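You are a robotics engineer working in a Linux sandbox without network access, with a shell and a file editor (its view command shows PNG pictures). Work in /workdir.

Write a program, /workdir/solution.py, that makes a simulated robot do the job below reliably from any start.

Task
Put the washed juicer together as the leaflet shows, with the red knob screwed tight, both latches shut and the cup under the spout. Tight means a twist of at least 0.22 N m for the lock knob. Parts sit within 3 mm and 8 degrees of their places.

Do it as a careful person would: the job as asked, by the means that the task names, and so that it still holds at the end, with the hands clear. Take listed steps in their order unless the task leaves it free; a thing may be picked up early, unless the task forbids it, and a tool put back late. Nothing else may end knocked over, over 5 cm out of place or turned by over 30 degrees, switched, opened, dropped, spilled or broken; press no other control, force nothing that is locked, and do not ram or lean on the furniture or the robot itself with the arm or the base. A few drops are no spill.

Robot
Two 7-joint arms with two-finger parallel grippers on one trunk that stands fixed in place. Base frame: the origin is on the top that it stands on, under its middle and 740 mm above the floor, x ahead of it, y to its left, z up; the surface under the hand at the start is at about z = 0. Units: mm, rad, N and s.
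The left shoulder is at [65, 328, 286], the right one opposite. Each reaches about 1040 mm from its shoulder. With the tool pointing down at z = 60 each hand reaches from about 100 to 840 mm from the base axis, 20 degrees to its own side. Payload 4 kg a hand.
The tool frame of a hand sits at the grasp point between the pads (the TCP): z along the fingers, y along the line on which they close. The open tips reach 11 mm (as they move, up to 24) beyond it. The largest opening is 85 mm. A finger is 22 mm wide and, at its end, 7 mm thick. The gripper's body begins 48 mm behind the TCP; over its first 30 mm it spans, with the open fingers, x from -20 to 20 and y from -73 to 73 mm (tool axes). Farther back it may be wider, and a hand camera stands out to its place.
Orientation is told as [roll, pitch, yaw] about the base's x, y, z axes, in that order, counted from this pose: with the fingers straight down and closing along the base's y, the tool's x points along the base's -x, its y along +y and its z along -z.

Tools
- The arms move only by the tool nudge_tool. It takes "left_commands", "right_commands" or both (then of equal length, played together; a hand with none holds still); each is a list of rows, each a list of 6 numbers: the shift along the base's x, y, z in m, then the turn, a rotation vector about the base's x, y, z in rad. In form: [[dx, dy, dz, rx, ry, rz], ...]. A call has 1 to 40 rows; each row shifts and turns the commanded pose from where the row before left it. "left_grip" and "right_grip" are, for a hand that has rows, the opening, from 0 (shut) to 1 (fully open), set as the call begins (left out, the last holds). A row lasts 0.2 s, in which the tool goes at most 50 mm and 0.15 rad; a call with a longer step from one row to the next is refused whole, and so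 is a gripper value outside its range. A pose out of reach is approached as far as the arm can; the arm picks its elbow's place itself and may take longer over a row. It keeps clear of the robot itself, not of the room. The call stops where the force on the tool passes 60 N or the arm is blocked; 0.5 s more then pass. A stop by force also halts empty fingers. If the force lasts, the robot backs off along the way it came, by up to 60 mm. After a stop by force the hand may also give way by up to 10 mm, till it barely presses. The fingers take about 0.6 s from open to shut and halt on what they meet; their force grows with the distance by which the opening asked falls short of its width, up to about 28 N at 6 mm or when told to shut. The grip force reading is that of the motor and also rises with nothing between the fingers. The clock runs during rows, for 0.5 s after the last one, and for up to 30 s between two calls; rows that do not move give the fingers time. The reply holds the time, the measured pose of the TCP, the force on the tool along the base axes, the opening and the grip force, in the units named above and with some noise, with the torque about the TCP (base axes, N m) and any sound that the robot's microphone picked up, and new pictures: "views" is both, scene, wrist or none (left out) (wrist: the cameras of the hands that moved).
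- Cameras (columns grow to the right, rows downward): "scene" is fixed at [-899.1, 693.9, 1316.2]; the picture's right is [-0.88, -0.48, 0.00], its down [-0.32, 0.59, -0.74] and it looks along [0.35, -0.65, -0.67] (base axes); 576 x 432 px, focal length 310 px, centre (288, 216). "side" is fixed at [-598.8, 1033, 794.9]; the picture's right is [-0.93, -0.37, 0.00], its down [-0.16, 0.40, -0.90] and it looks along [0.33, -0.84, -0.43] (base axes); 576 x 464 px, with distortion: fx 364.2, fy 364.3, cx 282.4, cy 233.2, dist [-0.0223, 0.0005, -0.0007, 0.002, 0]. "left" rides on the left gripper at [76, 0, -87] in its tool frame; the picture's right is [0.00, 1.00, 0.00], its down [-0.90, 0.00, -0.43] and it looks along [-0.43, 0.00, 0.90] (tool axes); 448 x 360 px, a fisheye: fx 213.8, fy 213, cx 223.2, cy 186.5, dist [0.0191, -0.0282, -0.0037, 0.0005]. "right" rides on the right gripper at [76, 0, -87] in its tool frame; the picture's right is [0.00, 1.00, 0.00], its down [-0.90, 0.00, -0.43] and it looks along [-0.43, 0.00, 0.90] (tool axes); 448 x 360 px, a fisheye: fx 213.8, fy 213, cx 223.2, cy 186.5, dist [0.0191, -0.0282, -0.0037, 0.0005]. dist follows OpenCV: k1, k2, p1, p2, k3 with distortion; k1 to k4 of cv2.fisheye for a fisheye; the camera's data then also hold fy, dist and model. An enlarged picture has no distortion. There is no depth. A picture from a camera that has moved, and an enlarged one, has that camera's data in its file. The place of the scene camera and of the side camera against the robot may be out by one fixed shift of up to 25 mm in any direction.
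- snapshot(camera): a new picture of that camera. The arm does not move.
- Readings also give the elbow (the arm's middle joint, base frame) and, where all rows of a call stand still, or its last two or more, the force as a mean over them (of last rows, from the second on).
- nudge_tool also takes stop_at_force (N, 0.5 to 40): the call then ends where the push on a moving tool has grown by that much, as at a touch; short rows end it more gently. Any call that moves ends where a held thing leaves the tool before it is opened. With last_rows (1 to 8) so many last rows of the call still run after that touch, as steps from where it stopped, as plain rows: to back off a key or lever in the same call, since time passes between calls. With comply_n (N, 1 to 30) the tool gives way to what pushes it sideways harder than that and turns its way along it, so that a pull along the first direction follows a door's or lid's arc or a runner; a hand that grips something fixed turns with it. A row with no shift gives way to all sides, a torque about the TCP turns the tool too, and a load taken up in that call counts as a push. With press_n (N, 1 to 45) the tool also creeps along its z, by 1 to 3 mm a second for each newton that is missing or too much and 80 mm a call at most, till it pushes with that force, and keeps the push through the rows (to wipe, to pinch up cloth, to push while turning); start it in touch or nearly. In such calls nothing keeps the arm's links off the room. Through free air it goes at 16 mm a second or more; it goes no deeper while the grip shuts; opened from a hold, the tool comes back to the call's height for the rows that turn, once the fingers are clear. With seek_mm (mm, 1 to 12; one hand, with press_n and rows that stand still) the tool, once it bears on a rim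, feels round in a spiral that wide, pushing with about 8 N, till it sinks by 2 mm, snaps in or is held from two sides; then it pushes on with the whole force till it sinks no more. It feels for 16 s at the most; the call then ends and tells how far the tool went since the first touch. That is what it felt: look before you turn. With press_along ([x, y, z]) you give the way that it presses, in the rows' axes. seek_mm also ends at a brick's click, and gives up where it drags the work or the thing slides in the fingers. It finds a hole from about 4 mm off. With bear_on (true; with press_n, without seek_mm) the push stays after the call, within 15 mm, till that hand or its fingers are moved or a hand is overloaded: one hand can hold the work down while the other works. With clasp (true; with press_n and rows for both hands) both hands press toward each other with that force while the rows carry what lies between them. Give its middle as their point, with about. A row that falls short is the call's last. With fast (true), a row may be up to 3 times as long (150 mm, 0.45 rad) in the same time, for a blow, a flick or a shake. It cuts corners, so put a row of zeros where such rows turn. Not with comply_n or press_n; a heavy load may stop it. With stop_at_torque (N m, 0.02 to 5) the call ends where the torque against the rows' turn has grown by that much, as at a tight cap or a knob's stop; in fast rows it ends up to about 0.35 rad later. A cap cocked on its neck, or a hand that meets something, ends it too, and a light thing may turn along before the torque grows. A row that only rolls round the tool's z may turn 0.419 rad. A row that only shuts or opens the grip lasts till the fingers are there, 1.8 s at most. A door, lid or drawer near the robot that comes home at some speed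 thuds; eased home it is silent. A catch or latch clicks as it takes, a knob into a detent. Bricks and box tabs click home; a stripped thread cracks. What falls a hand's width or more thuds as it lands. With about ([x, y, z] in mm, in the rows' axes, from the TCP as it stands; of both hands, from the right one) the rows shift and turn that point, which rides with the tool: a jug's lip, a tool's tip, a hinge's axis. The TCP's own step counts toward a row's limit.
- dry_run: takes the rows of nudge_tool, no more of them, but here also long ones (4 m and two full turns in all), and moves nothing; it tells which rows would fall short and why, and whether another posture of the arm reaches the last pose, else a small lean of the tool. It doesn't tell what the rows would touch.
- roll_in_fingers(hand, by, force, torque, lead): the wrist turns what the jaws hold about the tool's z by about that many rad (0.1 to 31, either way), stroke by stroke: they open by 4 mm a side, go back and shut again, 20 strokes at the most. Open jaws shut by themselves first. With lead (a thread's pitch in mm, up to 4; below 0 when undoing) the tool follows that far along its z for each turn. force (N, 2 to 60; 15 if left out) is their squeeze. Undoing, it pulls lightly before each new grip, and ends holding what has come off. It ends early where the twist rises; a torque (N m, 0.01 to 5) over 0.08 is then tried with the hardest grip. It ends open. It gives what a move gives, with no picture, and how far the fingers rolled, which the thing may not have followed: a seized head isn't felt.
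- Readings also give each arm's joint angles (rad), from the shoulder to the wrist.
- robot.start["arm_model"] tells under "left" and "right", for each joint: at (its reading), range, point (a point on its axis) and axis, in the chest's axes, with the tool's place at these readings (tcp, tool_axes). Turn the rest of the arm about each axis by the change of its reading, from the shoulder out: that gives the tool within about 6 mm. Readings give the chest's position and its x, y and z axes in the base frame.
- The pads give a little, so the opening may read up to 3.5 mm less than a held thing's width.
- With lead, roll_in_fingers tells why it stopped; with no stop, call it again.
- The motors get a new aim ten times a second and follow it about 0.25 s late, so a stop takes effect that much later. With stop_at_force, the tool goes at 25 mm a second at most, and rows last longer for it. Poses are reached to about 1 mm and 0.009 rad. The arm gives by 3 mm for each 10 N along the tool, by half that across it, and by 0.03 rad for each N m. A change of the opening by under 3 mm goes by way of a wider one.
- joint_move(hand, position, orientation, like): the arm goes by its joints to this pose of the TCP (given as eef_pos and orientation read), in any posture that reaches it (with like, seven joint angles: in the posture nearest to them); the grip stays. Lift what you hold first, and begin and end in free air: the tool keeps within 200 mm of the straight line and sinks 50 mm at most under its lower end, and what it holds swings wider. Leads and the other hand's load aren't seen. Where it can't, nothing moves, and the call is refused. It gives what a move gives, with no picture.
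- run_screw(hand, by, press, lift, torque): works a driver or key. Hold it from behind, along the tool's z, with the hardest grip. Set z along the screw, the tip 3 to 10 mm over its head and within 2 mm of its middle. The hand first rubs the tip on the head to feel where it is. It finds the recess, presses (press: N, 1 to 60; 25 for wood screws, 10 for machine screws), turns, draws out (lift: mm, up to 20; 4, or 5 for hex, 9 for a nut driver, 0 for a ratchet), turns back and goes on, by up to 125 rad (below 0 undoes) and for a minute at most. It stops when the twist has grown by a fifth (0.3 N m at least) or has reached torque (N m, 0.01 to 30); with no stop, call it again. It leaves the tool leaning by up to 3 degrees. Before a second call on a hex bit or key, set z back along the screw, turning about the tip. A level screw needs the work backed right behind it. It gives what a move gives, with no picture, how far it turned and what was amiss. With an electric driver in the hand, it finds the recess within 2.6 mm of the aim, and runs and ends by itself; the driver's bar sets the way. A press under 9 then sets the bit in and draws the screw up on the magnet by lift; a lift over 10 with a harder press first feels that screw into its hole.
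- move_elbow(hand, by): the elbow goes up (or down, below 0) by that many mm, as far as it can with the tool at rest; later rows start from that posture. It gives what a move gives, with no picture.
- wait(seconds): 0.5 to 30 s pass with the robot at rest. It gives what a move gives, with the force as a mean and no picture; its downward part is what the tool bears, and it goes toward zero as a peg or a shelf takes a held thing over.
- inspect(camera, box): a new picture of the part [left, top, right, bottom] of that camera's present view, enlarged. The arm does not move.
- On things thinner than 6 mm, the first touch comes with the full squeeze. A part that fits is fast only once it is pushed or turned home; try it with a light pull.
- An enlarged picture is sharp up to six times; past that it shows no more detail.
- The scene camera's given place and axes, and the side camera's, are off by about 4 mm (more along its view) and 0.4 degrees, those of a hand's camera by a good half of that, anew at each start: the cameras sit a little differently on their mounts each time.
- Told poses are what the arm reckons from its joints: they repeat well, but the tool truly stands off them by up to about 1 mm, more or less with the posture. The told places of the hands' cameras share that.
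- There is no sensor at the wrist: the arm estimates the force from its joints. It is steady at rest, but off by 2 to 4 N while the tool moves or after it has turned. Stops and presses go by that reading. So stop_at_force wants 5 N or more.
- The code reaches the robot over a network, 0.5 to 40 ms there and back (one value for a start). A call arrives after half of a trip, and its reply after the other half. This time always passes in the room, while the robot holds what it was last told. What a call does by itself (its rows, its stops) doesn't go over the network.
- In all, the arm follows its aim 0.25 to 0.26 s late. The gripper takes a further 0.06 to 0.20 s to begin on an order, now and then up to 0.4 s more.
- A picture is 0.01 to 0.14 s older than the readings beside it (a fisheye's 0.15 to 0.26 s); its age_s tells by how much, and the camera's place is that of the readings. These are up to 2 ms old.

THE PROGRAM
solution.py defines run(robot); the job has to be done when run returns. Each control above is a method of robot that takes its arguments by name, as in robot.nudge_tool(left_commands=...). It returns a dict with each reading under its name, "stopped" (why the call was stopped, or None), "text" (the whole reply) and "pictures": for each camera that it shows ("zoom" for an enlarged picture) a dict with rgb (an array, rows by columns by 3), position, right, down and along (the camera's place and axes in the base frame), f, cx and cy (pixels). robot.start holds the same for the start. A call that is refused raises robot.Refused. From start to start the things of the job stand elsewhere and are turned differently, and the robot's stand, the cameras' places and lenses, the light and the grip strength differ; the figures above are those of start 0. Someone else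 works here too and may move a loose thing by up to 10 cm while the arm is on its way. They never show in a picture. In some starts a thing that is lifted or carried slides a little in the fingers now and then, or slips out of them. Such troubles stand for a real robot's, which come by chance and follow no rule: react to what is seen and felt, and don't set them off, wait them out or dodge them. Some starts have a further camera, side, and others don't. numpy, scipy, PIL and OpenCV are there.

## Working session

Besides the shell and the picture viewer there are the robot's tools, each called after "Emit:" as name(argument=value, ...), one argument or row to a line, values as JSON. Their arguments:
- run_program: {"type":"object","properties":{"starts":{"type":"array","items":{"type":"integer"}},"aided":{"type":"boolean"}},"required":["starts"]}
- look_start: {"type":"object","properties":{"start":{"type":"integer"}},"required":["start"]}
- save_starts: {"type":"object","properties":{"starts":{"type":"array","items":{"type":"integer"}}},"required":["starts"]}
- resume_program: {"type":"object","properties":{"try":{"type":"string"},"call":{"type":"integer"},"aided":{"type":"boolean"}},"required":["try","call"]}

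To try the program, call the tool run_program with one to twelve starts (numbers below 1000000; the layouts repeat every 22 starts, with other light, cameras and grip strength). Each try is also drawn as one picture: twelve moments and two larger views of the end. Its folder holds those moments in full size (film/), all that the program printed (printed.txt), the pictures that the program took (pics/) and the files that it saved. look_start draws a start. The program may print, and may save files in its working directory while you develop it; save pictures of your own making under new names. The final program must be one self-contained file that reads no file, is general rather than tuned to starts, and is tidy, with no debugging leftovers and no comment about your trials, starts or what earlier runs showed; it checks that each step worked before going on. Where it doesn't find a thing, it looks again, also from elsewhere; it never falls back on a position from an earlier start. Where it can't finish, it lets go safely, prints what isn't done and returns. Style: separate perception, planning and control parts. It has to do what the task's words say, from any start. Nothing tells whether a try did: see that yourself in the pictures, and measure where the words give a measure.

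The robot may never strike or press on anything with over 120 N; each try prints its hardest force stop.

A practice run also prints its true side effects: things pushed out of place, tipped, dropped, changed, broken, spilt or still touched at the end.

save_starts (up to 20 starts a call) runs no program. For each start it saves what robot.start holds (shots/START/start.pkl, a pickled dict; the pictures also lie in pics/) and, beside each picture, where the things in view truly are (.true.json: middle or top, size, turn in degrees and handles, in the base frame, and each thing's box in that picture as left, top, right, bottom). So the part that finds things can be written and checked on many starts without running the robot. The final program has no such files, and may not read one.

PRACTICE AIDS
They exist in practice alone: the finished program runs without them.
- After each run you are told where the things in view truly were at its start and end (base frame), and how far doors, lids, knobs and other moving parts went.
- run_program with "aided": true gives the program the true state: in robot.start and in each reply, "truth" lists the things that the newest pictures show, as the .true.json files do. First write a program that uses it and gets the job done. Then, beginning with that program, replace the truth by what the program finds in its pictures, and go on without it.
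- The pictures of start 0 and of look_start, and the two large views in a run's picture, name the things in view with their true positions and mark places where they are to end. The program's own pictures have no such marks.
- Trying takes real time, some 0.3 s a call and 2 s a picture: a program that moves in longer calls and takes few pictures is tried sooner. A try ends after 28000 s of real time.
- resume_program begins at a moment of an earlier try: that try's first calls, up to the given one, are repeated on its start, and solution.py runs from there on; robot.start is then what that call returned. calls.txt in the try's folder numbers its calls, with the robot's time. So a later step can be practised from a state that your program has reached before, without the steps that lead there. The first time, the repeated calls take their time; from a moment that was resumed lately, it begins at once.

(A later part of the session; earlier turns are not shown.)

```bash
cd /workdir; cp tools/final2.py.txt solution.py; for s in 169 158 151; do echo "== $s"; awk '/ plan pulp/{f=1} f' runs/035_start$s/log.txt | grep -v "inspect\|TRUTH\|revisit" | sed -e 's/ q\[.*\] {/ {/' | cut -c1-260 | head -48; done
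```

```text
== 169
[37 t48 c28] plan pulp drawer right 26.500 [ 0.  0. 95.] [ -2.38 -30.7   84.12] [ 0.5   0.   -0.87] 2.500 [[-69.42   9.02 100.  ]  [-69.42   9.02   2.5 ]] 18.500 True
      . 38 t78.2 joint_move {'hand': 'right', 'position': [340.57, -362.05, 263.56], 'orientation': [0.0, 0.03, 1.13], 'like': [-0.08, 0.0, -0.0, 2.01, 0.04, 1.14, -1.95]} p[ 340.6 -362.   263.4] F[ 1.1 -1.   6.5] T[ 0.09 -0.13 -0.08] w85.1/0.1 {}
      . 39 t79.6 joint_move {'hand': 'right', 'position': [342.59, -310.06, 239.48], 'orientation': [0.0, 0.0, 1.05], 'like': [0.07, 0.03, -0.0, 2.07, 0.0, 1.05, -2.16]} p[ 343.  -309.6  238.7] F[ 1.3 -1.5  4.1] T[ 0.2  -0.12  0.14] w85.1/0.0 {}
      . 40 t80.3 nudge_tool {'right_commands': '1rows sum[0.0, 0.0, 0.0, 0.0, 0.0, 0.0]'} p[ 343.2 -310.   239.1] F[ 0.9 -2.   4.1] T[ 0.24 -0.14  0.1 ] w85.1/0.0 {"right joints allow a turn about the tool's z of": [0.873, -5.236]}
      . 43 t87.2 joint_move {'hand': 'right', 'position': [342.59, -310.06, 239.48], 'orientation': [0.0, 0.0, 3.14], 'like': [0.07, 0.03, -0.0, 2.07, 0.0, 1.05, -0.07]} p[ 342.9 -309.8  239. ] F[ 5.9 -0.5  6.1] T[-0.01  0.65  0.1 ] w85.1/0.0 {}
      . 44 t87.9 nudge_tool {'right_commands': '1rows sum[0.0, 0.0, 0.0, 0.0, 0.0, 0.0]'} p[ 342.9 -309.8  239. ] F[ 5.9 -0.6  6.1] T[0.01 0.66 0.1 ] w85.1/0.1 {"right joints allow a turn about the tool's z of": [2.967, -3.142]}
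      . 47 t94.8 joint_move {'hand': 'right', 'position': [342.59, -310.06, 239.48], 'orientation': [0.0, 0.0, -1.05], 'like': [0.07, 0.03, -0.0, 2.07, -0.0, 1.05, 2.02]} p[ 343.2 -310.3  239. ] F[ 3.8 -1.7  3.1] T[0.18 0.43 0.03] w85.1/0.1 {}
      . 48 t95.5 nudge_tool {'right_commands': '1rows sum[0.0, 0.0, 0.0, 0.0, 0.0, 0.0]'} p[ 343.1 -310.3  238.9] F[ 4.  -1.4  3. ] T[0.14 0.46 0.04] w85.1/0.0 {"right joints allow a turn about the tool's z of": [5.061, -1.047]}
[50 t96 c30] calibrated right motor unit #1 at[ 362.1  -310.24    0.03] s0.89 n0 err[-1.54 -0.45  0.07] yaw-0.2 tilt0.0/0 age0 [-1.54  0.87  7.28] [ 0.26 -0.13  0.03]
      . 51 t100.9 joint_move {'hand': 'right', 'position': [136.02, -726.31, 179.12], 'orientation': [0.0, -0.52, -2.82], 'like': [-1.0, 0.46, -0.0, 1.88, 0.6, 1.04, 0.95]} p[ 135.6 -726.2  178.9] F[6.1 0.5 6.7] T[ 0.1   0.12 -0.07] w85.1/0.1 {}
      . 52 t102.1 nudge_tool {'right_commands': '1rows sum[0.0, 0.0, 0.0, 0.0, 0.0, 0.0]', 'right_grip': 0.31} p[ 135.9 -726.4  179. ] F[5.7 0.5 6.6] T[ 0.11  0.07 -0.11] w26.5/0.1 {"right joints allow a turn about the tool's z of": [5.76, -2.269]}
[53 t102 c30] sight pulp drawer #2 at[ 147.41 -754.04    0.55] s0.79 n703 err[-1.39  0.31  0.57] yaw0.5 tilt0.2/0 age0
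      . 54 t103.7 nudge_tool {'right_commands': '4rows sum[4.53, 2.35, -56.33, -0.0, 0.0, -0.01]'} p[ 140.9 -723.7  122.5] F[ 3.5 -0.4  3.5] T[ 0.07 -0.16 -0.01] w26.5/0.1 {"right joints allow a turn about the tool's z of": [5.585, -2.618]}
[55 t104 c30] sight pulp drawer #3 at[ 147.73 -755.04    0.46] s0.77 n681 err[-0.94 -0.7   0.5 ] yaw0.4 tilt0.3/0 age0
      . 56 t104.6 nudge_tool {'right_commands': '1rows sum[-0.1, -1.34, 0.09, 0.0, -0.0, -0.0]'} p[ 140.4 -725.2  122.9] F[ 3.7 -0.5  3.2] T[ 0.1  -0.06 -0.06] w26.5/0.1 {"right joints allow a turn about the tool's z of": [5.585, -2.618]}
      . 57 t106.9 nudge_tool {'right_commands': '9rows sum[0.4, 0.16, -38.31, 0.0, -0.0, -0.0]', 'stop_at_force': 10} p[ 141.5 -725.1   84.7] F[ 0.  -0.9  3.7] T[ 0.31 -0.27  0.02] w26.5/0.1 {"right joints allow a turn about the tool's z of": [5.585, -2.618]}
      . 58 t108.0 nudge_tool {'right_commands': '1rows sum[0.0, 0.0, 0.0, 0.0, 0.0, 0.0]', 'right_grip': 0.0} p[ 141.5 -725.1   84.7] F[-0.5 -0.2  4.2] T[ 0.29 -0.3   0.07] w2.8/17.3 {"right joints allow a turn about the tool's z of": [5.585, -2.618]}
[58 t108 c30] shut 2.800 2.500 17.300
      . 59 t110.0 nudge_tool {'right_commands': '7rows sum[-0.7, 0.06, 94.89, -0.01, 0.0, -0.0]'} p[ 140.9 -725.5  179.8] F[ 0.3 -0.4  2.9] T[ 0.11 -0.15  0.  ] w2.8/17.5 {"right joints allow a turn about the tool's z of": [5.76, -2.443]}
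[60 t110 c31] load pulp drawer #4 at[ 146.56 -754.85   95.39] s0.81 n482 err[-0.92  0.51  0.44] yaw0.0 tilt0.5/0 age0 slid [-0.06 -0.64  0.25] [ 0.37 -0.33 -0.12] 2.800
      . 61 t116.2 joint_move {'hand': 'right', 'position': [221.19, -311.46, 294.02], 'orientation': [0.01, -0.52, -1.93], 'like': [0.65, -0.03, -0.0, 2.07, 0.27, 1.55, 0.49]} p[ 221.2 -311.6  294. ] F[-0.9 -0.8  0.4] T[0.13 0.06 0.11] w2.8/17.4 {}
      . 62 t118.5 joint_move {'hand': 'right', 'position': [150.12, -282.47, 194.02], 'orientation': [0.01, -0.52, -1.7], 'like': [1.08, 0.06, 0.0, 2.39, 0.2, 1.18, 0.24]} p[ 149.9 -282.9  194.1] F[0.8 0.4 1.3] T[0.24 0.22 0.  ] w2.8/17.2 {}
[63 t118 c32] load pulp drawer #5 at[ 179.41 -288.52  109.61] s0.71 n497 err[-0.55  0.13  0.59] yaw-0.5 tilt0.1/0 age0 slid [ 0.68 -0.86  0.08] [ 0.34 -0.26 -0.11] 2.800
[65 t118 c33] assembly motor unit #6 at[ 363.26 -311.25   -0.56] s0.70 n1327 err[-0.38 -1.43 -0.51] yaw-0.1 tilt0.1/0 age0
[65 t118 c33] mate motor unit #6 at[ 363.31 -311.34   -0.74] s0.72 n1253 err[-0.28 -1.49 -0.65] yaw-0.1 tilt0.1/0 age0
[65 t118 c33] aim 2.931 0.006
      . 66 t120.4 nudge_tool {'right_commands': '1rows sum[2.89, 0.1, -0.46, -0.0, 0.0, 0.01]'} p[ 152.9 -282.2  194. ] F[0.9 0.3 1.2] T[ 0.12  0.26 -0.06] w2.8/16.8 {"right joints allow a turn about the tool's z of": [3.142, -2.793]}
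      . 67 t125.1 nudge_tool {'right_commands': '21rows sum[-0.11, -0.6, -97.86, -0.0, 0.0, -0.0]', 'stop_at_force': 12} p[ 153.5 -282.4   95.5] F[-0.1 -0.4  0.5] T[0.17 0.01 0.1 ] w2.8/17.7 {"right joints allow a turn about the tool's z of": [3.142, -2.094]}
      . 68 t125.8 nudge_tool {'right_commands': '1rows sum[-0.71, -0.4, 0.64, 0.0, -0.01, 0.0]', 'stop_at_force': 12} p[ 152.1 -282.7   96.3] F[-0.1  0.1 -2.1] T[-0.02  0.01  0.02] w2.8/16.9 {"right joints allow a turn about the tool's z of": [3.142, -2.094]}
      . 69 t126.7 nudge_tool {'right_commands': '1rows sum[0.69, -0.1, -0.16, 0.0, 0.0, 0.0]', 'stop_at_force': 12} p[ 153.  -283.    96.1] F[-0.2 -0.6 -0.1] T[0.05 0.02 0.04] w2.8/17.4 {"right joints allow a turn about the tool's z of": [3.142, -2.094]}
      . 70 t132.6 nudge_tool {'right_commands': '25rows sum[71.19, -9.08, 0.04, 0.0, 0.0, -0.01]', 'stop_at_force': 10} p[ 222.1 -292.4   95.4] F[-0.1  1.5 -3.2] T[-0.29  0.09 -0.23] w2.8/17.2 {'stopped': "stopped in row 25 (right hand): the force on the tool 
[70 t133 c33] in pulp drawer #6 at[ 250.99 -297.64   10.68] s0.00 n0 err[-0.68 -0.16 -0.24] yaw-0.4 tilt0.4/0 age0 [-0.11 -0.58  1.76] stopped in row 25 (right hand): the force on the tool changed by as much as was asked; the commanded pose now lies on the row
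      . 71 t134.1 nudge_tool {'right_commands': '5rows sum[0.0, 0.0, 0.0, 0.0, 0.0, 0.0]', 'press_n': 8, 'press_along': [0.99, -0.13, -0.0]} p[ 222.2 -292.7   95.9] F[-7.8  3.8 -2.4] T[-0.27  0.22 -0.23] w3.2/17.1 {"right joints allow a turn about the tool's z
[71 t134 c33] pressed pulp drawer #6 at[ 251.06 -298.19   11.18] s0.00 n0 err[-0.6  -0.6   0.26] yaw-0.4 tilt0.4/0 age0 [-0.01 -0.88  2.26]  
      . 72 t135.4 nudge_tool {'right_commands': '1rows sum[0.0, 0.0, 0.0, 0.0, 0.0, 0.0]', 'right_grip': 0.22} p[ 222.1 -292.6   95.8] F[ 0.6  0.8 -2.7] T[-0.32  0.02 -0.21] w18.9/0.2 {"right joints allow a turn about the tool's z of": [5.76, -4.189]}
      . 73 t136.8 nudge_tool {'right_commands': '4rows sum[0.38, 2.95, 25.21, 0.0, 0.0, 0.0]'} p[ 225.6 -289.   121.1] F[ 2.2  1.4 -1.9] T[-0.49  0.23 -0.26] w18.9/0.0 {"right joints allow a turn about the tool's z of": [5.76, -4.189]}
      . 74 t137.9 nudge_tool {'right_commands': '3rows sum[-3.12, -0.65, 44.91, -0.0, 0.01, 0.0]'} p[ 221.8 -289.6  166.2] F[1.6 0.4 2. ] T[ 0.    0.12 -0.19] w18.9/0.0 {"right joints allow a turn about the tool's z of": [3.491, -4.014]}
[76 t138 c33] assembly motor unit #7 at[ 362.1  -311.85   -0.41] s0.78 n1449 err[-1.38 -1.91 -0.24] yaw-0.1 tilt0.2/0 age0
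[76 t138 c34] check pulp drawer #8 at[ 250.07 -297.9    10.11] s0.81 n780 err[-1.64 -1.01  0.16] yaw-0.3 tilt0.5/0 age0 [-0.3  -0.17  0.63] 0.714 0.008
      . 77 t144.9 joint_move {'hand': 'right', 'position': [192.87, -648.13, 369.31], 'orientation': [0.0, -0.03, 0.53], 'like': [-1.2, 0.08, 0.0, 1.58, -0.03, 1.49, -1.41]} p[ 192.6 -648.3  369.1] F[-2.2  0.3 -2.6] T[-0.12 -0.29 -0.06] w18.9/0.1 {}
      . 78 t146.1 joint_move {'hand': 'right', 'position': [179.85, -690.59, 380.0], 'orientation': [0.0, 0.0, 0.32], 'like': [-1.25, 0.16, -0.0, 1.45, 0.0, 1.53, -1.57]} p[ 179.3 -690.6  379.8] F[-2.9  0.3 -2.6] T[-0.19 -0.36 -0.16] w18.9/0.0 {}
== 158
[37 t48 c30] plan pulp drawer right 26.500 [  1.97 -32.43  89.27] [-38.5    4.24  79.64] [ 0.   -0.34 -0.94] 2.500 [array([ 0.,  0., 70.])] 18.500 False
      . 38 t79.7 joint_move {'hand': 'right', 'position': [373.2, -353.19, 271.62], 'orientation': [0.0, 0.05, 1.36], 'like': [-0.03, 0.07, 0.0, 1.91, 0.05, 1.17, -1.77]} p[ 373.3 -352.9  271.5] F[ 0.6 -1.4  1.8] T[-0.26 -0.52  0.11] w85.1/0.1 {}
      . 39 t81.1 joint_move {'hand': 'right', 'position': [368.58, -268.45, 239.48], 'orientation': [0.0, 0.0, 1.31], 'like': [0.2, 0.1, 0.0, 1.99, -0.0, 1.05, -2.03]} p[ 369. -268.  239.] F[ 0.  -1.7  3. ] T[-0.29 -0.62  0.15] w85.1/0.1 {}
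      . 40 t81.9 nudge_tool {'right_commands': '1rows sum[0.0, 0.0, 0.0, 0.0, 0.0, 0.0]'} p[ 369.1 -268.5  239.4] F[-0.2 -1.1  2.8] T[-0.36 -0.63  0.1 ] w85.1/0.1 {"right joints allow a turn about the tool's z of": [1.047, -5.061]}
      . 43 t88.8 joint_move {'hand': 'right', 'position': [368.58, -268.45, 239.48], 'orientation': [0.0, 0.0, -2.88], 'like': [0.2, 0.1, 0.0, 1.99, -0.0, 1.05, 0.07]} p[ 368.3 -268.1  239.5] F[-0.5 -1.   2.5] T[-0.77 -0.91  0.11] w85.1/0.2 {}
      . 44 t89.5 nudge_tool {'right_commands': '1rows sum[0.0, 0.0, 0.0, 0.0, 0.0, 0.0]'} p[ 368.3 -268.1  239.5] F[-0.5 -1.1  2.4] T[-0.75 -0.87  0.08] w85.1/0.1 {"right joints allow a turn about the tool's z of": [3.142, -2.967]}
      . 47 t96.3 joint_move {'hand': 'right', 'position': [368.58, -268.45, 239.48], 'orientation': [0.0, 0.0, -0.79], 'like': [0.2, 0.1, 0.0, 1.99, 0.0, 1.05, 2.16]} p[ 368.7 -268.3  239.4] F[ 0.7 -0.2  0.9] T[-0.38 -0.2   0.01] w85.1/0.0 {}
      . 48 t97.1 nudge_tool {'right_commands': '1rows sum[0.0, 0.0, 0.0, 0.0, 0.0, 0.0]'} p[ 368.7 -268.3  239.4] F[0.7 0.  1. ] T[-0.4  -0.23  0.03] w85.1/0.0 {"right joints allow a turn about the tool's z of": [5.236, -0.873]}
[50 t97 c32] calibrated right motor unit #1 at[ 385.42 -265.92    0.01] s0.80 n0 err[ 0.03 -0.59 -0.  ] yaw-0.0 tilt0.0/0 age0 [0.28 0.49 1.27] [0.1  0.04 0.01]
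      . 51 t106.3 joint_move {'hand': 'right', 'position': [176.88, -512.77, 168.92], 'orientation': [0.0, -0.35, 1.63], 'like': [-1.17, 0.25, -0.0, 2.16, -0.13, 1.07, -0.26]} p[ 176.5 -512.7  169. ] F[0.5 0.6 1.4] T[-0.71 -0.57  0.09] w85.1/0.2 {}
      . 52 t107.6 nudge_tool {'right_commands': '1rows sum[0.0, 0.0, 0.0, 0.0, 0.0, 0.0]', 'right_grip': 0.31} p[ 176.5 -512.7  169. ] F[0.4 0.9 1.7] T[-0.77 -0.58  0.06] w26.4/0.1 {"right joints allow a turn about the tool's z of": [2.967, -5.236]}
[53 t108 c32] MISHAP the lock knob is not where it was
      . 54 t108.8 nudge_tool {'right_commands': '1rows sum[0.0, 0.0, 0.0, 0.0, 0.0, 0.0]', 'right_grip': 0.43} p[ 176.5 -512.7  168.9] F[0.3 0.8 1.5] T[-0.77 -0.57  0.07] w36.3/0.1 {"right joints allow a turn about the tool's z of": [2.967, -5.236]}
      . 55 t110.1 nudge_tool {'right_commands': '4rows sum[0.11, -2.03, 25.65, 0.0, 0.0, 0.0]'} p[ 177.1 -515.3  194.9] F[-1.8  0.4  0.5] T[-0.75 -0.81 -0.12] w36.3/0.0 {"right joints allow a turn about the tool's z of": [2.967, -3.491]}
      . 56 t111.2 nudge_tool {'right_commands': '3rows sum[-0.49, 0.57, 44.65, 0.0, 0.0, 0.0]'} p[ 176.5 -514.6  239.7] F[-0.9  0.5  0.4] T[-0.83 -0.78 -0.15] w36.3/0.1 {"right joints allow a turn about the tool's z of": [2.793, -3.316]}
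      . 57 t115.4 joint_move {'hand': 'right', 'position': [290.0, -352.7, 400.0], 'orientation': [0.0, 0.0, 1.57], 'like': [-0.1, -0.2, 0.0, 1.73, -0.0, 1.61, -1.47]} p[ 290.1 -352.6  400. ] F[ 0.1 -2.1  1.8] T[-0.36 -0.65  0.03] w36.3/0.1 {}
      . 58 t116.7 nudge_tool {'right_commands': '1rows sum[0.0, 0.0, 0.0, 0.0, 0.0, 0.0]', 'right_grip': 1.0} p[ 290.  -352.7  399.9] F[-0.2 -1.7  1.7] T[-0.38 -0.68  0.02] w85.1/0.0 {"right joints allow a turn about the tool's z of": [1.745, -5.76]}
      . 59 t117.4 nudge_tool {'right_commands': '1rows sum[0.0, 0.0, 0.0, 0.0, 0.0, 0.0]'} p[ 290.  -352.7  399.9] F[-0.3 -1.9  1.9] T[-0.33 -0.66  0.03] w85.1/0.0 {"right joints allow a turn about the tool's z of": [1.745, -5.76]}
      . 62 t120.5 joint_move {'hand': 'right', 'position': [290.0, -602.7, 400.0], 'orientation': [0.0, 0.0, 1.57], 'like': [-0.87, 0.1, 0.0, 1.45, -0.0, 1.59, -0.7]} p[ 289.8 -603.   400.1] F[-0.8  1.1  1.6] T[-0.83 -0.58  0.1 ] w85.1/0.1 {}
      . 63 t121.2 nudge_tool {'right_commands': '1rows sum[0.0, 0.0, 0.0, 0.0, 0.0, 0.0]'} p[ 289.9 -602.5  400.3] F[-1.   0.7  1.6] T[-0.76 -0.67  0.09] w85.1/0.1 {"right joints allow a turn about the tool's z of": [2.269, -3.84]}
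[65 t121 c37] found lock knob #1 at[ 141.63 -369.57    0.  ] s0.70 n58 err[ 0.63 -1.57  0.  ] yaw0.0 tilt0.0/0 age0 0.000
[65 t121 c43] found lock knob - 1.571
[65 t121 c50] found lock knob #1 at[ 141.63 -369.57    0.  ] s0.70 n58 err[ 0.63 -1.57  0.  ] yaw0.0 tilt0.0/0 age0 3.142
      . 66 t142.6 joint_move {'hand': 'right', 'position': [89.19, -484.26, 201.22], 'orientation': [0.0, -0.3, 0.41], 'like': [-1.85, -0.09, 0.0, 2.38, -0.27, 1.06, -0.73]} p[  89.2 -484.6  201.5] F[ 1.  -0.7  1.3] T[-0.02 -0.13  0.19] w85.1/0.1 {}
      . 67 t143.3 nudge_tool {'right_commands': '1rows sum[0.0, 0.0, 0.0, 0.0, 0.0, 0.0]'} p[  89.3 -484.5  201.3] F[ 0.9 -0.7  1.3] T[ 0.01 -0.1   0.22] w85.1/0.0 {"right joints allow a turn about the tool's z of": [2.269, -3.84]}
      . 69 t145.7 joint_move {'hand': 'right', 'position': [137.3, -501.27, 158.23], 'orientation': [-0.0, -0.3, 1.63], 'like': [-1.27, 0.19, -0.0, 2.28, -0.09, 0.97, -0.19]} p[ 137.4 -501.2  157.8] F[-1.7  0.3  2.3] T[-0.9  -0.95  0.09] w85.1/0.1 {}
      . 70 t146.4 nudge_tool {'right_commands': '1rows sum[0.0, 0.0, 0.0, 0.0, 0.0, 0.0]'} p[ 137.6 -501.4  158.2] F[-1.3  0.5  2. ] T[-0.96 -0.83  0.08] w85.1/0.0 {"right joints allow a turn about the tool's z of": [2.967, -5.236]}
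      . 72 t149.1 joint_move {'hand': 'right', 'position': [172.04, -462.45, 158.23], 'orientation': [0.0, -0.3, -3.09], 'like': [-0.56, 0.12, 0.0, 2.37, 0.22, 0.91, 0.46]} p[ 172.4 -462.1  158.1] F[-2.6 -2.1  0.3] T[-0.77 -1.33 -0.06] w85.1/0.1 {}
      . 73 t149.8 nudge_tool {'right_commands': '1rows sum[0.0, 0.0, 0.0, 0.0, 0.0, 0.0]'} p[ 172.4 -462.2  158.1] F[-2.6 -2.1  0.4] T[-0.76 -1.32 -0.06] w85.1/0.0 {"right joints allow a turn about the tool's z of": [3.491, -2.618]}
      . 75 t156.1 joint_move {'hand': 'right', 'position': [136.3, -483.09, 162.4], 'orientation': [-0.0, 0.15, -1.52], 'like': [-2.57, 0.26, -1.61, 2.41, 0.24, 0.89, 2.41]} p[ 136.4 -482.9  162.5] F[-0.2  0.5  1. ] T[-0.66 -0.57  0.08] w85.1/0.1 {}
      . 76 t156.9 nudge_tool {'right_commands': '1rows sum[0.0, 0.0, 0.0, 0.0, 0.0, 0.0]'} p[ 136.4 -482.9  162.6] F[-0.3  0.3  1.1] T[-0.63 -0.62  0.1 ] w85.1/0.0 {"right joints allow a turn about the tool's z of": [5.76, -2.269]}
[77 t157 c78] examined pulp drawer #2 at[ 134.47 -475.29    0.  ] s0.77 n2321 err[-0.33  0.68 -0.  ] yaw0.5 tilt0.0/0 age0 4
[77 t157 c79] plan pulp drawer right 18.500 [ 0.  0. 95.] [ -5.42 -30.7   82.99] [ 0.67  0.   -0.74] 2.500 [[-69.62  -7.28 100.  ]  [-69.62  -7.28   2.5 ]] 18.500 True
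      . 78 t192.6 joint_move {'hand': 'right', 'position': [138.0, -444.32, 177.99], 'orientation': [0.0, -0.73, -3.08], 'like': [-0.34, 0.35, -0.0, 2.27, 0.28, 1.23, 0.21]} p[ 137.5 -443.7  178.1] F[-1.7  0.4 -0.7] T[-1.19 -1.01  0.02] w85.1/0.0 {}
      . 79 t193.9 nudge_tool {'right_commands': '1rows sum[0.0, 0.0, 0.0, 0.0, 0.0, 0.0]', 'right_grip': 0.22} p[ 138.2 -444.2  178. ] F[-2.1  0.6 -0.3] T[-1.24 -0.94  0.09] w18.2/0.1 {"right joints allow a turn about the tool's z of": [5.236, -4.189]}
[81 t194 c80] sight pulp drawer #3 at[ 134.15 -474.92    0.23] s0.73 n695 err[-0.53  1.03  0.24] yaw0.7 tilt0.2/0 age0
      . 82 t195.6 nudge_tool {'right_commands': '4rows sum[-0.62, 0.27, -56.79, -0.0, -0.0, 0.0]'} p[ 137.1 -443.7  120.9] F[-2.8  0.6  2.6] T[-1.18 -1.34  0.29] w18.2/0.1 {"right joints allow a turn about the tool's z of": [5.411, -4.363]}
[83 t196 c80] sight pulp drawer #4 at[ 134.21 -475.25    0.38] s0.74 n676 err[-0.54  0.58  0.43] yaw0.4 tilt0.2/0 age0
      . 84 t198.2 nudge_tool {'right_commands': '9rows sum[0.73, -0.58, -37.54, 0.01, 0.0, -0.0]', 'stop_at_force': 10} p[ 137.7 -444.5   83.6] F[ 0.8 -0.5 -1.1] T[ 0.07  0.12 -0.07] w18.2/0.1 {"right joints allow a turn about the tool's z of": [5.585, -4.363]
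      . 85 t199.3 nudge_tool {'right_commands': '1rows sum[0.0, 0.0, 0.0, 0.0, 0.0, 0.0]', 'right_grip': 0.0} p[ 137.7 -444.5   83.6] F[ 0.8 -0.7 -1.3] T[ 0.05  0.16 -0.11] w3.3/19.2 {"right joints allow a turn about the tool's z of": [5.585, -4.363]}
[85 t199 c80] shut 3.300 2.500 19.200
      . 86 t201.2 nudge_tool {'right_commands': '7rows sum[0.13, 0.22, 94.76, -0.0, -0.0, -0.0]'} p[ 138.  -444.5  178.3] F[ 2.1  0.7 -4.5] T[ 0.    0.58 -0.31] w2.6/18.9 {"right joints allow a turn about the tool's z of": [5.236, -4.189]}
[87 t201 c81] load pulp drawer #5 at[ 134.26 -474.48   95.2 ] s0.74 n549 err[-0.4   0.35  0.24] yaw1.0 tilt0.4/0 age0 slid [ 0.1  -0.74 -0.04] [-0.37 -0.4  -0.35] 2.600
      . 88 t206.4 joint_move {'hand': 'right', 'position': [177.17, -290.36, 205.23], 'orientation': [-0.0, -0.73, -1.55], 'like': [1.13, 0.22, -0.0, 2.32, 0.31, 1.29, 0.26]} p[ 177.3 -290.2  205.4] F[ 2.7 -1.7 -2.8] T[ 0.34  0.37 -0.35] w2.6/18.7 {}
      . 89 t207.3 joint_move {'hand': 'right', 'position': [173.46, -282.75, 192.73], 'orientation': [-0.0, -0.73, -1.47], 'like': [1.21, 0.25, -0.0, 2.34, 0.31, 1.23, 0.24]} p[ 173.1 -283.1  193. ] F[ 1.6 -0.4 -2.5] T[ 0.26  0.38 -0.04] w2.6/19.4 {}
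[90 t207 c81] load pulp drawer #6 at[ 203.15 -284.77  109.58] s0.61 n551 err[-0.45 -0.32  0.68] yaw0.2 tilt0.5/0 age0 slid [ 0.21 -0.35  0.04] [-0.24  0.16 -0.51] 2.600
[92 t207 c82] assembly motor unit #7 at[ 385.75 -265.73   -0.56] s0.66 n1331 err[ 0.48 -0.38 -0.5 ] yaw-0.1 tilt0.1/0 age0
[92 t207 c82] mate motor unit #7 at[ 385.73 -265.81   -0.73] s0.67 n1265 err[ 0.52 -0.42 -0.64] yaw-0.1 tilt0.2/0 age0
== 151
[37 t47 c27] plan pulp drawer right 26.500 [ 0.  0. 95.] [ -2.38 -30.7   84.12] [ 0.5   0.   -0.87] 2.500 [[-69.66   6.88 100.  ]  [-69.66   6.88   2.5 ]] 18.500 True
      . 38 t76.6 joint_move {'hand': 'right', 'position': [353.64, -343.08, 255.56], 'orientation': [-0.0, 0.02, 1.1], 'like': [-0.02, 0.04, -0.0, 2.0, 0.02, 1.11, -2.03]} p[ 353.1 -342.8  255.7] F[-2.   3.  -0.1] T[-0.61 -0.33 -0.12] w85.3/0.0 {}
      . 39 t77.7 joint_move {'hand': 'right', 'position': [360.43, -306.2, 239.48], 'orientation': [0.0, 0.0, 1.05], 'like': [0.08, 0.07, -0.0, 2.02, 0.0, 1.05, -2.17]} p[ 360.2 -305.6  240. ] F[-2.4  1.7  1.3] T[-0.31 -0.46  0.01] w85.3/0.1 {}
      . 40 t78.5 nudge_tool {'right_commands': '1rows sum[0.0, 0.0, 0.0, 0.0, 0.0, 0.0]'} p[ 360.2 -305.9  240.2] F[-2.9  2.2  0.6] T[-0.33 -0.48 -0.02] w85.3/0.1 {"right joints allow a turn about the tool's z of": [0.873, -5.236]}
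      . 43 t85.3 joint_move {'hand': 'right', 'position': [360.43, -306.2, 239.48], 'orientation': [0.0, 0.0, 3.14], 'like': [0.08, 0.07, -0.0, 2.02, 0.0, 1.05, -0.08]} p[ 360.3 -306.   239.6] F[-5.7  4.2  2. ] T[-0.89 -1.04  0.  ] w85.3/0.0 {}
      . 44 t86.1 nudge_tool {'right_commands': '1rows sum[0.0, 0.0, 0.0, 0.0, 0.0, 0.0]'} p[ 360.3 -306.   239.6] F[-5.6  4.3  1.9] T[-0.9  -1.04  0.01] w85.3/0.0 {"right joints allow a turn about the tool's z of": [2.967, -3.142]}
      . 47 t93.0 joint_move {'hand': 'right', 'position': [360.43, -306.2, 239.48], 'orientation': [0.0, 0.0, -1.05], 'like': [0.08, 0.07, -0.0, 2.02, -0.0, 1.05, 2.02]} p[ 360.1 -306.3  239.3] F[-2.7  2.2  0. ] T[-0.39 -0.44 -0.1 ] w85.3/0.1 {}
      . 48 t93.7 nudge_tool {'right_commands': '1rows sum[0.0, 0.0, 0.0, 0.0, 0.0, 0.0]'} p[ 360.1 -306.3  239.3] F[-2.5  2.   0. ] T[-0.37 -0.42 -0.08] w85.3/0.0 {"right joints allow a turn about the tool's z of": [5.061, -1.047]}
[50 t94 c29] calibrated right motor unit #1 at[ 379.4  -306.42    0.04] s0.87 n0 err[ 0.29 -0.76 -0.  ] yaw0.4 tilt0.1/0 age0 [-1.9  -0.54  3.04] [-0.05  0.06  0.1 ]
      . 51 t101.3 joint_move {'hand': 'right', 'position': [180.18, -609.31, 179.12], 'orientation': [0.0, -0.52, 2.39], 'like': [-1.03, 0.52, -0.0, 1.75, 0.14, 1.38, 0.21]} p[ 179.9 -609.2  179.3] F[-2.8  2.2  2.8] T[-0.45 -0.78 -0.1 ] w85.3/0.1 {}
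      . 52 t102.4 nudge_tool {'right_commands': '1rows sum[0.0, 0.0, 0.0, 0.0, 0.0, 0.0]', 'right_grip': 0.31} p[ 179.8 -609.3  179.3] F[-2.1  2.2  2.3] T[-0.36 -0.65  0.01] w26.8/0.0 {"right joints allow a turn about the tool's z of": [4.712, -3.84]}
[54 t102 c29] sight pulp drawer #2 at[ 158.94 -628.34    0.74] s0.77 n685 err[0.96 0.03 0.74] yaw-0.2 tilt0.2/0 age0
      . 55 t104.1 nudge_tool {'right_commands': '4rows sum[1.91, 1.69, -56.44, -0.0, 0.0, -0.01]'} p[ 181.9 -607.3  122.5] F[-2.7  2.4  1.6] T[-0.36 -0.65 -0.02] w26.8/0.1 {"right joints allow a turn about the tool's z of": [4.712, -4.014]}
[56 t104 c29] sight pulp drawer #3 at[ 155.13 -620.48    0.19] s0.45 n645 err[  0.98 -47.03   0.2 ] yaw0.2 tilt0.2/0 age0
      . 57 t105.1 nudge_tool {'right_commands': '1rows sum[-3.8, 7.32, -0.19, -0.0, 0.0, -0.02]'} p[ 178.5 -600.   122. ] F[-3.   2.3  1.6] T[-0.36 -0.62 -0.01] w26.8/0.0 {"right joints allow a turn about the tool's z of": [4.712, -4.014]}
      . 58 t107.2 nudge_tool {'right_commands': '9rows sum[-0.4, 0.02, -37.69, 0.0, -0.0, 0.0]', 'stop_at_force': 10} p[ 178.3 -600.6  100. ] F[-1.  -0.3  2.3] T[-0.09 -0.28 -0.08] w26.8/0.5 {'stopped': "stopped in row 8 (right hand): the force on the tool cha
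[58 t107 c29] MISHAP the right hand met something
      . 59 t108.3 nudge_tool {'right_commands': '1rows sum[0.0, 0.0, 0.0, 0.0, 0.0, 0.0]', 'right_grip': 0.43} p[ 178.2 -600.6   99.9] F[-1.1 -0.5  1. ] T[ 0.   -0.21 -0.02] w36.9/0.2 {"right joints allow a turn about the tool's z of": [4.712, -4.014]}
      . 60 t109.7 nudge_tool {'right_commands': '4rows sum[2.18, -2.08, 25.19, 0.0, 0.0, 0.0]'} p[ 181.  -602.4  124.4] F[ 0.3  0.4 -0.2] T[-0.13  0.    0.02] w36.9/0.0 {"right joints allow a turn about the tool's z of": [4.712, -4.014]}
      . 61 t110.8 nudge_tool {'right_commands': '3rows sum[-0.62, -0.28, 45.69, 0.0, 0.0, 0.0]'} p[ 180.1 -602.7  170.7] F[-0.8  1.1 -0.4] T[-0.23 -0.07 -0.05] w36.9/0.0 {"right joints allow a turn about the tool's z of": [4.712, -4.014]}
      . 62 t115.4 joint_move {'hand': 'right', 'position': [290.0, -440.6, 400.0], 'orientation': [0.0, 0.0, 1.57], 'like': [-0.45, -0.14, -0.0, 1.69, 0.0, 1.59, -1.12]} p[ 290.1 -440.3  400.3] F[-1.3 -0.7 -1.1] T[-0.04 -0.2  -0.12] w36.9/0.1 {}
      . 63 t116.7 nudge_tool {'right_commands': '1rows sum[0.0, 0.0, 0.0, 0.0, 0.0, 0.0]', 'right_grip': 1.0} p[ 290.5 -440.2  399.8] F[-1.4  0.9 -1.5] T[-0.39 -0.24 -0.06] w85.3/0.1 {"right joints allow a turn about the tool's z of": [1.92, -4.363]}
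      . 64 t117.5 nudge_tool {'right_commands': '1rows sum[0.0, 0.0, 0.0, 0.0, 0.0, 0.0]'} p[ 290.5 -440.2  399.9] F[-1.1  1.  -1.5] T[-0.39 -0.18 -0.04] w85.3/0.1 {"right joints allow a turn about the tool's z of": [1.92, -4.363]}
      . 67 t120.1 joint_move {'hand': 'right', 'position': [290.0, -690.6, 400.0], 'orientation': [0.0, 0.0, 1.57], 'like': [-1.0, 0.27, -0.0, 1.24, 0.0, 1.63, -0.57]} p[ 289.7 -690.5  400.1] F[-0.9  0.3  0.4] T[-0.12 -0.19 -0.05] w85.3/0.1 {}
      . 68 t120.8 nudge_tool {'right_commands': '1rows sum[0.0, 0.0, 0.0, 0.0, 0.0, 0.0]'} p[ 289.9 -690.1  400.1] F[-0.8  0.2  0.7] T[-0.09 -0.17 -0.09] w85.3/0.0 {"right joints allow a turn about the tool's z of": [2.618, -3.84]}
[70 t121 c31] found at seat pulp drawer #3 at[ 272.02 -298.75    9.7 ] s0.29 n68 err[ 97.07 248.42   9.7 ] yaw128.8 tilt0.0/0 age0
[70 t121 c34] found pulp drawer - 0.000
[70 t121 c39] found pulp drawer - 1.571
[70 t121 c42] before pulp drawer #3 at[ 311.31 -875.13    0.  ] s0.59 n390 err[ 162.31 -329.13    0.  ] yaw-46.0 tilt0.0/0 age0 #3 at[ 324.23 -878.17    0.  ] s0.49 n720 err[ 175.23 -332.07    0.  ] yaw-45.6 tilt0.0/0 age0
[70 t121 c44] found pulp drawer - 3.142
[70 t121 c53] found pulp drawer - 1.571
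[70 t121 c58] found pulp drawer - 1.571
[70 t121 c60] found pulp drawer - 0.995
[70 t121 c63] found pulp drawer - 2.409
[70 t121 c66] found pulp drawer - 1.571
[70 t121 c69] found pulp drawer - 1.571
      . 71 t154.5 joint_move {'hand': 'right', 'position': [180.02, -690.61, 380.0], 'orientation': [0.0, 0.0, 0.32], 'like': [-1.25, 0.16, 0.0, 1.45, 0.0, 1.53, -1.57]} p[ 179.8 -690.3  380.1] F[ 2.4 -1.  -0.7] T[ 0.09  0.51 -0.16] w85.3/0.0 {}
      . 72 t158.0 joint_move {'hand': 'left', 'position': [310.0, 700.0, 400.0], 'orientation': [0.0, 0.0, 1.57], 'like': [-0.98, 0.32, 0.0, 1.17, 0.0, 1.65, 2.55]} p[310.  700.1 399.5] F[ 0.9 -1.7 -0.2] T[ 0.78  0.15 -0.05] w85.3/0.1 {}
      . 73 t158.8 nudge_tool {'left_commands': '1rows sum[0.0, 0.0, 0.0, 0.0, 0.0, 0.0]'} p[309.8 700.  399.7] F[ 1.2 -1.7 -0.5] T[ 0.71  0.17 -0.08] w85.3/0.2 {"left joints allow a turn about the tool's z of": [0.524, -6.283]}
      . 76 t161.1 joint_move {'hand': 'left', 'position': [310.0, 460.0, 400.0], 'orientation': [0.0, 0.0, 1.57], 'like': [-0.48, -0.08, 0.0, 1.64, 0.0, 1.58, 2.05]} p[309.7 459.6 400.7] F[-1.   0.3  1.2] T[ 0.35 -0.1  -0.09] w85.3/0.1 {}
      . 77 t161.8 nudge_tool {'left_commands': '1rows sum[0.0, 0.0, 0.0, 0.0, 0.0, 0.0]'} p[309.7 459.9 400.4] F[-0.4 -0.9  0.7] T[ 0.48  0.03 -0.05] w85.3/0.0 {"left joints allow a turn about the tool's z of": [1.047, -5.061]}
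      . 80 t165.2 joint_move {'hand': 'left', 'position': [310.0, 220.0, 400.0], 'orientation': [0.0, 0.0, 1.57], 'like': [0.41, -0.1, 0.0, 1.65, 0.0, 1.59, 1.16]} p[309.9 219.9 399.7] F[ 0.3  0.8 -1.8] T[ 0.28  0.16 -0.04] w85.3/0.1 {}
      . 81 t165.9 nudge_tool {'left_commands': '1rows sum[0.0, 0.0, 0.0, 0.0, 0.0, 0.0]'} p[310.  220.2 399.8] F[-0.1  0.5 -1.4] T[ 0.3   0.09 -0.05] w85.3/0.1 {"left joints allow a turn about the tool's z of": [1.92, -4.189]}
      . 84 t168.4 joint_move {'hand': 'left', 'position': [310.0, -20.0, 400.0], 'orientation': [0.0, 0.0, 1.57], 'like': [0.95, 0.28, -0.0, 1.23, 0.0, 1.63, 0.62]} p[309.5 -20.  400.3] F[ 0.   0.5 -0.7] T[0.39 0.17 0.02] w85.3/0.2 {}
      . 85 t169.1 nudge_tool {'left_commands': '1rows sum[0.0, 0.0, 0.0, 0.0, 0.0, 0.0]'} p[309.6 -19.7 400.5] F[-0.2 -0.5 -1.3] T[0.42 0.07 0.  ] w85.3/0.0 {"left joints allow a turn about the tool's z of": [2.618, -3.84]}
      . 88 t174.1 joint_move {'hand': 'left', 'position': [252.35, 491.74, 385.12], 'orientation': [0.0, 0.0, 2.51], 'like': [-0.7, -0.15, 0.0, 1.74, 0.0, 1.55, 1.33]} p[251.7 491.6 385.5] F[-0.1  0.3 -2.2] T[0.47 0.07 0.04] w85.3/0.1 {}
      . 89 t176.2 joint_move {'hand': 'left', 'position': [180.02, 690.61, 380.0], 'orientation': [0.0, 0.0, 2.82], 'like': [-1.25, 0.16, 0.0, 1.45, 0.0, 1.53, 1.57]} p[179.8 691.1 380. ] F[ 0.8 -1.7 -0.3] T[0.84 0.07 0.09] w85.3/0.1 {}
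      . 90 t180.7 joint_move {'hand': 'right', 'position': [310.0, -260.0, 400.0], 'orientation': [0.0, 0.0, 1.57], 'like': [0.27, -0.13, -0.0, 1.68, 0.0, 1.59, -1.84]} p[ 310.  -260.1  400.1] F[-1.4  0.  -1.7] T[-0.19 -0.17 -0.11] w85.3/0.0 {}
```

```bash
cd /workdir; for s in 158 151; do echo "== $s"; grep -v "inspect\|TRUTH\|revisit" runs/035_start$s/log.txt | sed -e 's/ q\[.*\] {/ {/' -e 's/{"right joints.*//' | cut -c1-250 | tail -19; done; grep -n "def sight(" -A28 src/i_looking.py; grep -n "^SURE\|^CERTAIN\|FAINT.*=" src/*.py | head
```

```text
== 158
      . 88 t206.4 joint_move {'hand': 'right', 'position': [177.17, -290.36, 205.23], 'orientation': [-0.0, -0.73, -1.55], 'like': [1.13, 0.22, -0.0, 2.32, 0.31, 1.29, 0.26]} p[ 177.3 -290.2  205.4] F[ 2.7 -1.7 -2.8] T[ 0.34  0.37 -0.35] w2.6/18.7 {}
      . 89 t207.3 joint_move {'hand': 'right', 'position': [173.46, -282.75, 192.73], 'orientation': [-0.0, -0.73, -1.47], 'like': [1.21, 0.25, -0.0, 2.34, 0.31, 1.23, 0.24]} p[ 173.1 -283.1  193. ] F[ 1.6 -0.4 -2.5] T[ 0.26  0.38 -0.04] w2.6/19.4 {}
[90 t207 c81] load pulp drawer #6 at[ 203.15 -284.77  109.58] s0.61 n551 err[-0.45 -0.32  0.68] yaw0.2 tilt0.5/0 age0 slid [ 0.21 -0.35  0.04] [-0.24  0.16 -0.51] 2.600
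[92 t207 c82] assembly motor unit #7 at[ 385.75 -265.73   -0.56] s0.66 n1331 err[ 0.48 -0.38 -0.5 ] yaw-0.1 tilt0.1/0 age0
[92 t207 c82] mate motor unit #7 at[ 385.73 -265.81   -0.73] s0.67 n1265 err[ 0.52 -0.42 -0.64] yaw-0.1 tilt0.2/0 age0
[92 t207 c82] aim 0.825 0.010
      . 93 t213.2 nudge_tool {'right_commands': '21rows sum[0.3, 0.54, -98.05, -0.0, -0.01, -0.0]', 'stop_at_force': 12} p[ 173.2 -282.7   94.7] F[ 0.5 -0.2  1.1] T[ 0.09  0.06 -0.08] w2.6/19.8 
      . 94 t213.9 nudge_tool {'right_commands': '1rows sum[0.2, 0.14, 0.25, -0.01, 0.01, 0.0]', 'stop_at_force': 12} p[ 173.4 -282.8   95.3] F[-0.6 -0.3 -1.1] T[-0.11 -0.04  0.01] w2.6/19.4 
      . 95 t220.0 nudge_tool {'right_commands': '26rows sum[71.61, 7.73, -0.35, 0.0, -0.0, 0.0]', 'stop_at_force': 10} p[ 243.4 -275.7   94.5] F[-2.1  1.3 -1.3] T[-0.27  0.07  0.02] w3.3/19.5 {'stopped': "stopped in row 26 (right hand): the force on 
[95 t220 c82] in pulp drawer #7 at[ 273.93 -278.04   11.27] s0.00 n0 err[ 0.09 -0.28  0.31] yaw-0.1 tilt0.2/0 age0 [ 0.38 -0.42  2.05] stopped in row 26 (right hand): the force on the tool changed by as much as was asked; the commanded pose now lies 
      . 96 t221.5 nudge_tool {'right_commands': '5rows sum[0.0, 0.0, 0.0, 0.0, 0.0, 0.0]', 'press_n': 8, 'press_along': [0.99, 0.1, -0.0]} p[ 243.6 -275.8   94.5] F[-6.3 -0.1 -0.5] T[-0.17  0.17  0.01] w3.3/19.5 
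[96 t222 c82] pressed pulp drawer #7 at[ 273.88 -278.21   11.18] s0.00 n0 err[ 0.16 -0.42  0.26] yaw-0.2 tilt0.4/0 age0 [ 0.58 -0.52  2.05]  
      . 97 t222.9 nudge_tool {'right_commands': '1rows sum[0.0, 0.0, 0.0, 0.0, 0.0, 0.0]', 'right_grip': 0.22} p[ 243.5 -275.7   94.4] F[-0.6  1.4 -0.3] T[-0.2   0.07 -0.02] w18.8/0.0 
      . 98 t224.2 nudge_tool {'right_commands': '4rows sum[-0.36, 4.02, 24.44, 0.0, 0.0, 0.0]'} p[ 245.3 -270.6  119.1] F[ 2.   1.6 -2.1] T[-0.46  0.22 -0.44] w18.8/0.0 
      . 99 t225.3 nudge_tool {'right_commands': '3rows sum[-2.16, -1.08, 44.74, -0.0, 0.01, -0.0]'} p[ 243.2 -272.2  163.9] F[ 0.8  1.6 -2.3] T[-0.42 -0.03 -0.33] w18.8/0.0 
[101 t225 c83] assembly motor unit #8 at[ 385.23 -265.06   -0.55] s0.66 n1385 err[ 0.29  0.01 -0.47] yaw0.3 tilt0.2/0 age0
[101 t225 c83] check pulp drawer #9 at[ 272.8  -278.77    9.99] s0.76 n715 err[-0.95 -0.07  0.06] yaw0.3 tilt0.3/0 age0 [ 1.18 -0.5   0.5 ] 1.372 0.018
      . 102 t233.2 joint_move {'hand': 'right', 'position': [194.33, -648.89, 369.2], 'orientation': [-0.0, -0.04, 0.55], 'like': [-1.2, 0.08, -0.0, 1.57, -0.04, 1.49, -1.39]} p[ 194.2 -649.1  369.5] F[ 3.4  0.4 -0.9] T[ 0.69  0.98 -0.14] w18.8/0.1 {
      . 103 t234.4 joint_move {'hand': 'right', 'position': [179.85, -690.59, 380.0], 'orientation': [0.0, 0.0, 0.32], 'like': [-1.25, 0.16, 0.0, 1.45, -0.0, 1.53, -1.57]} p[ 180.  -691.   379.6] F[2.2 1.5 0.3] T[ 0.61  0.92 -0.09] w18.8/0.1 {}
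== 151
[145 t318 c166] aim 1.720 0.031
      . 146 t319.7 nudge_tool {'right_commands': '1rows sum[-1.46, -2.93, 1.14, 0.03, -0.0, 0.01]'} p[ 167.3 -283.8  193.1] F[0.  0.5 0.2] T[-0.05  0.02 -0.03] w2.9/33.8 
      . 147 t320.4 nudge_tool {'right_commands': '1rows sum[1.04, 0.27, 0.54, 0.0, 0.0, 0.0]'} p[ 168.5 -283.4  194.3] F[-0.6  0.9 -1. ] T[-0.14 -0.09  0.06] w2.9/33.5 
      . 148 t325.2 nudge_tool {'right_commands': '21rows sum[-0.16, -0.13, -98.16, 0.0, 0.0, 0.0]', 'stop_at_force': 12} p[ 169.  -283.7   96. ] F[ 0.3 -0.3  0. ] T[ 0.09  0.08 -0.09] w2.9/33.4 
      . 149 t325.9 nudge_tool {'right_commands': '1rows sum[-0.66, 0.17, 0.14, -0.0, -0.0, -0.0]', 'stop_at_force': 12} p[ 167.8 -283.5   95.9] F[ 0.3 -0.4 -0.9] T[-0.02  0.12  0.04] w2.9/33.9 
      . 150 t326.6 nudge_tool {'right_commands': '1rows sum[0.54, -0.03, 0.24, -0.0, -0.0, -0.0]', 'stop_at_force': 12} p[ 167.9 -283.4   95.9] F[-0.3 -0.1 -0.7] T[ 0.02 -0.01 -0.02] w2.9/33.6 
      . 151 t328.6 nudge_tool {'right_commands': '26rows sum[72.1, -7.2, 0.24, -0.0, -0.0, -0.0]', 'stop_at_force': 10} p[ 180.7 -284.7   96. ] F[-0.2  2.  -0.6] T[-0.24 -0.14  0.11] w2.9/33.8 {'stopped': "stopped in row 7 (right hand): the force on 
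[151 t329 c166] in pulp drawer #11 at[ 210.44 -293.02   11.62] s0.00 n0 err[-0.45 -0.62  0.64] yaw0.2 tilt0.2/1 age0 [-57.31   5.7    2.36] stopped in row 7 (right hand): the force on the tool changed by as much as was asked; the commanded pose now l
      . 152 t345.7 nudge_tool {'right_commands': '5rows sum[0.0, 0.0, 0.0, 0.0, 0.0, 0.0]', 'press_n': 9, 'press_along': [1.0, -0.1, -0.0], 'seek_mm': 4} p[ 240.  -282.    96.8] F[-7.7  0.8  0.4] T[-0.04  0.09 -0.15] w3.1/33.7 
[152 t346 c166] sought [1.99 8.4  3.16]  
      . 153 t347.3 nudge_tool {'right_commands': '5rows sum[0.0, 0.0, 0.0, 0.0, 0.0, 0.0]', 'press_n': 8, 'press_along': [1.0, -0.1, -0.0]} p[ 240.  -282.    96.8] F[-7.7  0.6  0.4] T[ 0.    0.09 -0.15] w3.1/34.2 
[153 t347 c166] pressed pulp drawer #11 at[ 269.32 -291.83   12.44] s0.00 n0 err[-0.39 -0.73  0.48] yaw0.9 tilt1.1/1 age0 [1.99 8.4  3.16]  
      . 154 t349.1 nudge_tool {'right_commands': '1rows sum[0.0, 0.0, 0.0, 0.0, 0.0, 0.0]', 'right_grip': 0.22} p[ 239.8 -282.2   96.7] F[0.8 0.2 1.3] T[-0.01 -0.12 -0.07] w18.7/0.0 
      . 155 t350.5 nudge_tool {'right_commands': '4rows sum[0.28, 3.1, 25.13, 0.0, 0.0, 0.0]'} p[ 243.6 -277.4  121.5] F[-0.1  0.1 -0.8] T[-0.05 -0.08  0.07] w18.7/0.2 
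      . 156 t351.6 nudge_tool {'right_commands': '3rows sum[-3.52, -1.7, 45.33, -0.0, 0.01, -0.01]'} p[ 239.9 -278.5  166.9] F[-0.2 -0.5 -0.4] T[-0.01 -0.12  0.07] w18.7/0.1 
[158 t352 c167] assembly motor unit #12 at[ 381.11 -306.5    -0.03] s0.76 n1201 err[ 0.45 -1.68  0.01] yaw0.2 tilt0.2/0 age0
[158 t352 c167] check pulp drawer #13 at[ 266.71 -292.22   10.7 ] s0.83 n847 err[-0.88 -0.89  1.12] yaw0.4 tilt2.0/0 age0 [-0.51 -1.33  1.63] 2.163 0.034
      . 159 t359.6 joint_move {'hand': 'right', 'position': [193.98, -648.86, 369.34], 'orientation': [-0.0, 0.03, 0.38], 'like': [-1.15, 0.08, -0.0, 1.58, 0.03, 1.49, -1.62]} p[ 193.7 -648.5  369.4] F[ 2.4 -1.1 -0.7] T[0.33 0.31 0.  ] w18.7/0.1 {}
      . 160 t360.7 joint_move {'hand': 'right', 'position': [180.02, -690.61, 380.0], 'orientation': [0.0, 0.0, 0.32], 'like': [-1.25, 0.16, 0.0, 1.45, 0.0, 1.53, -1.57]} p[ 180.2 -690.8  380. ] F[ 1.   0.1 -0.9] T[0.22 0.12 0.01] w18.7/0.0 {}
205:    def sight(self, hand, part, span):
206-        """Measures a loose part from close by; gives its pose as this camera sees it."""
207-        scene = self.scene
208-        pose = scene.pose(part)
209-        view, others = self.look(hand, apply(pose, part.box), span), scene.solids(pose[:3, 3], [part.name])
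210-        starts = part.look_alikes(pose) if is_upright(pose) else [pose]
211-        findings = [tinted(view, part, locate_resting(view, part, start, span, others)) for start in starts]
212-        note("twins", [round(evidence(f)) for f in findings]) if len(findings) > 1 else None
213-        pose, found = max(zip(starts, findings), key=lambda option: evidence(option[1]))
214-        note("sight", part, found)
215-        if found.score < DOUBTFUL:
216-            self.doubt(part)
217-            raise Mishap(f"the {part.name} is not where it was")
218-        self.origins.setdefault(part, apply(pose, part.middle))
219-        scene.put(part, slid(pose, keyed(view, part, found.pose, others)))
220-        return shift(z=found.pose[2, 3] - pose[2, 3]) @ scene.pose(part)
221-
222-    def examine(self, part):
223-        """Looks at a part from all sides to tell how it lies."""
224-        scene, views = self.scene, []
225-        name, tools = plan_viewpoints(scene, part)
226-        hand, pose = self.ready(name), scene.pose(part)
227-        for tool in tools[::1 if hand.posture[6] < 0 else -1]:
228-            self.arms.travel(hand, tool, FULL_OPENING)
229-            hand.nudge([STILL])
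230-            views.append(self.look(hand, apply(pose, part.box), 30))
231-        found = scrutinise(views, part, pose, scene.solids(pose[:3, 3], [part.name])) if views else Finding(pose, 0.0, 0)
232-        note("examined", part, found, len(views))
233-        if found.score < LIKELY:
src/d_vision.py:7:FAINT_EDGE = 0.07
src/e_search.py:44:CERTAIN, SURE, LIKELY, DOUBTFUL, FAINT = 0.85, 0.7, 0.52, 0.4, 0.3
```

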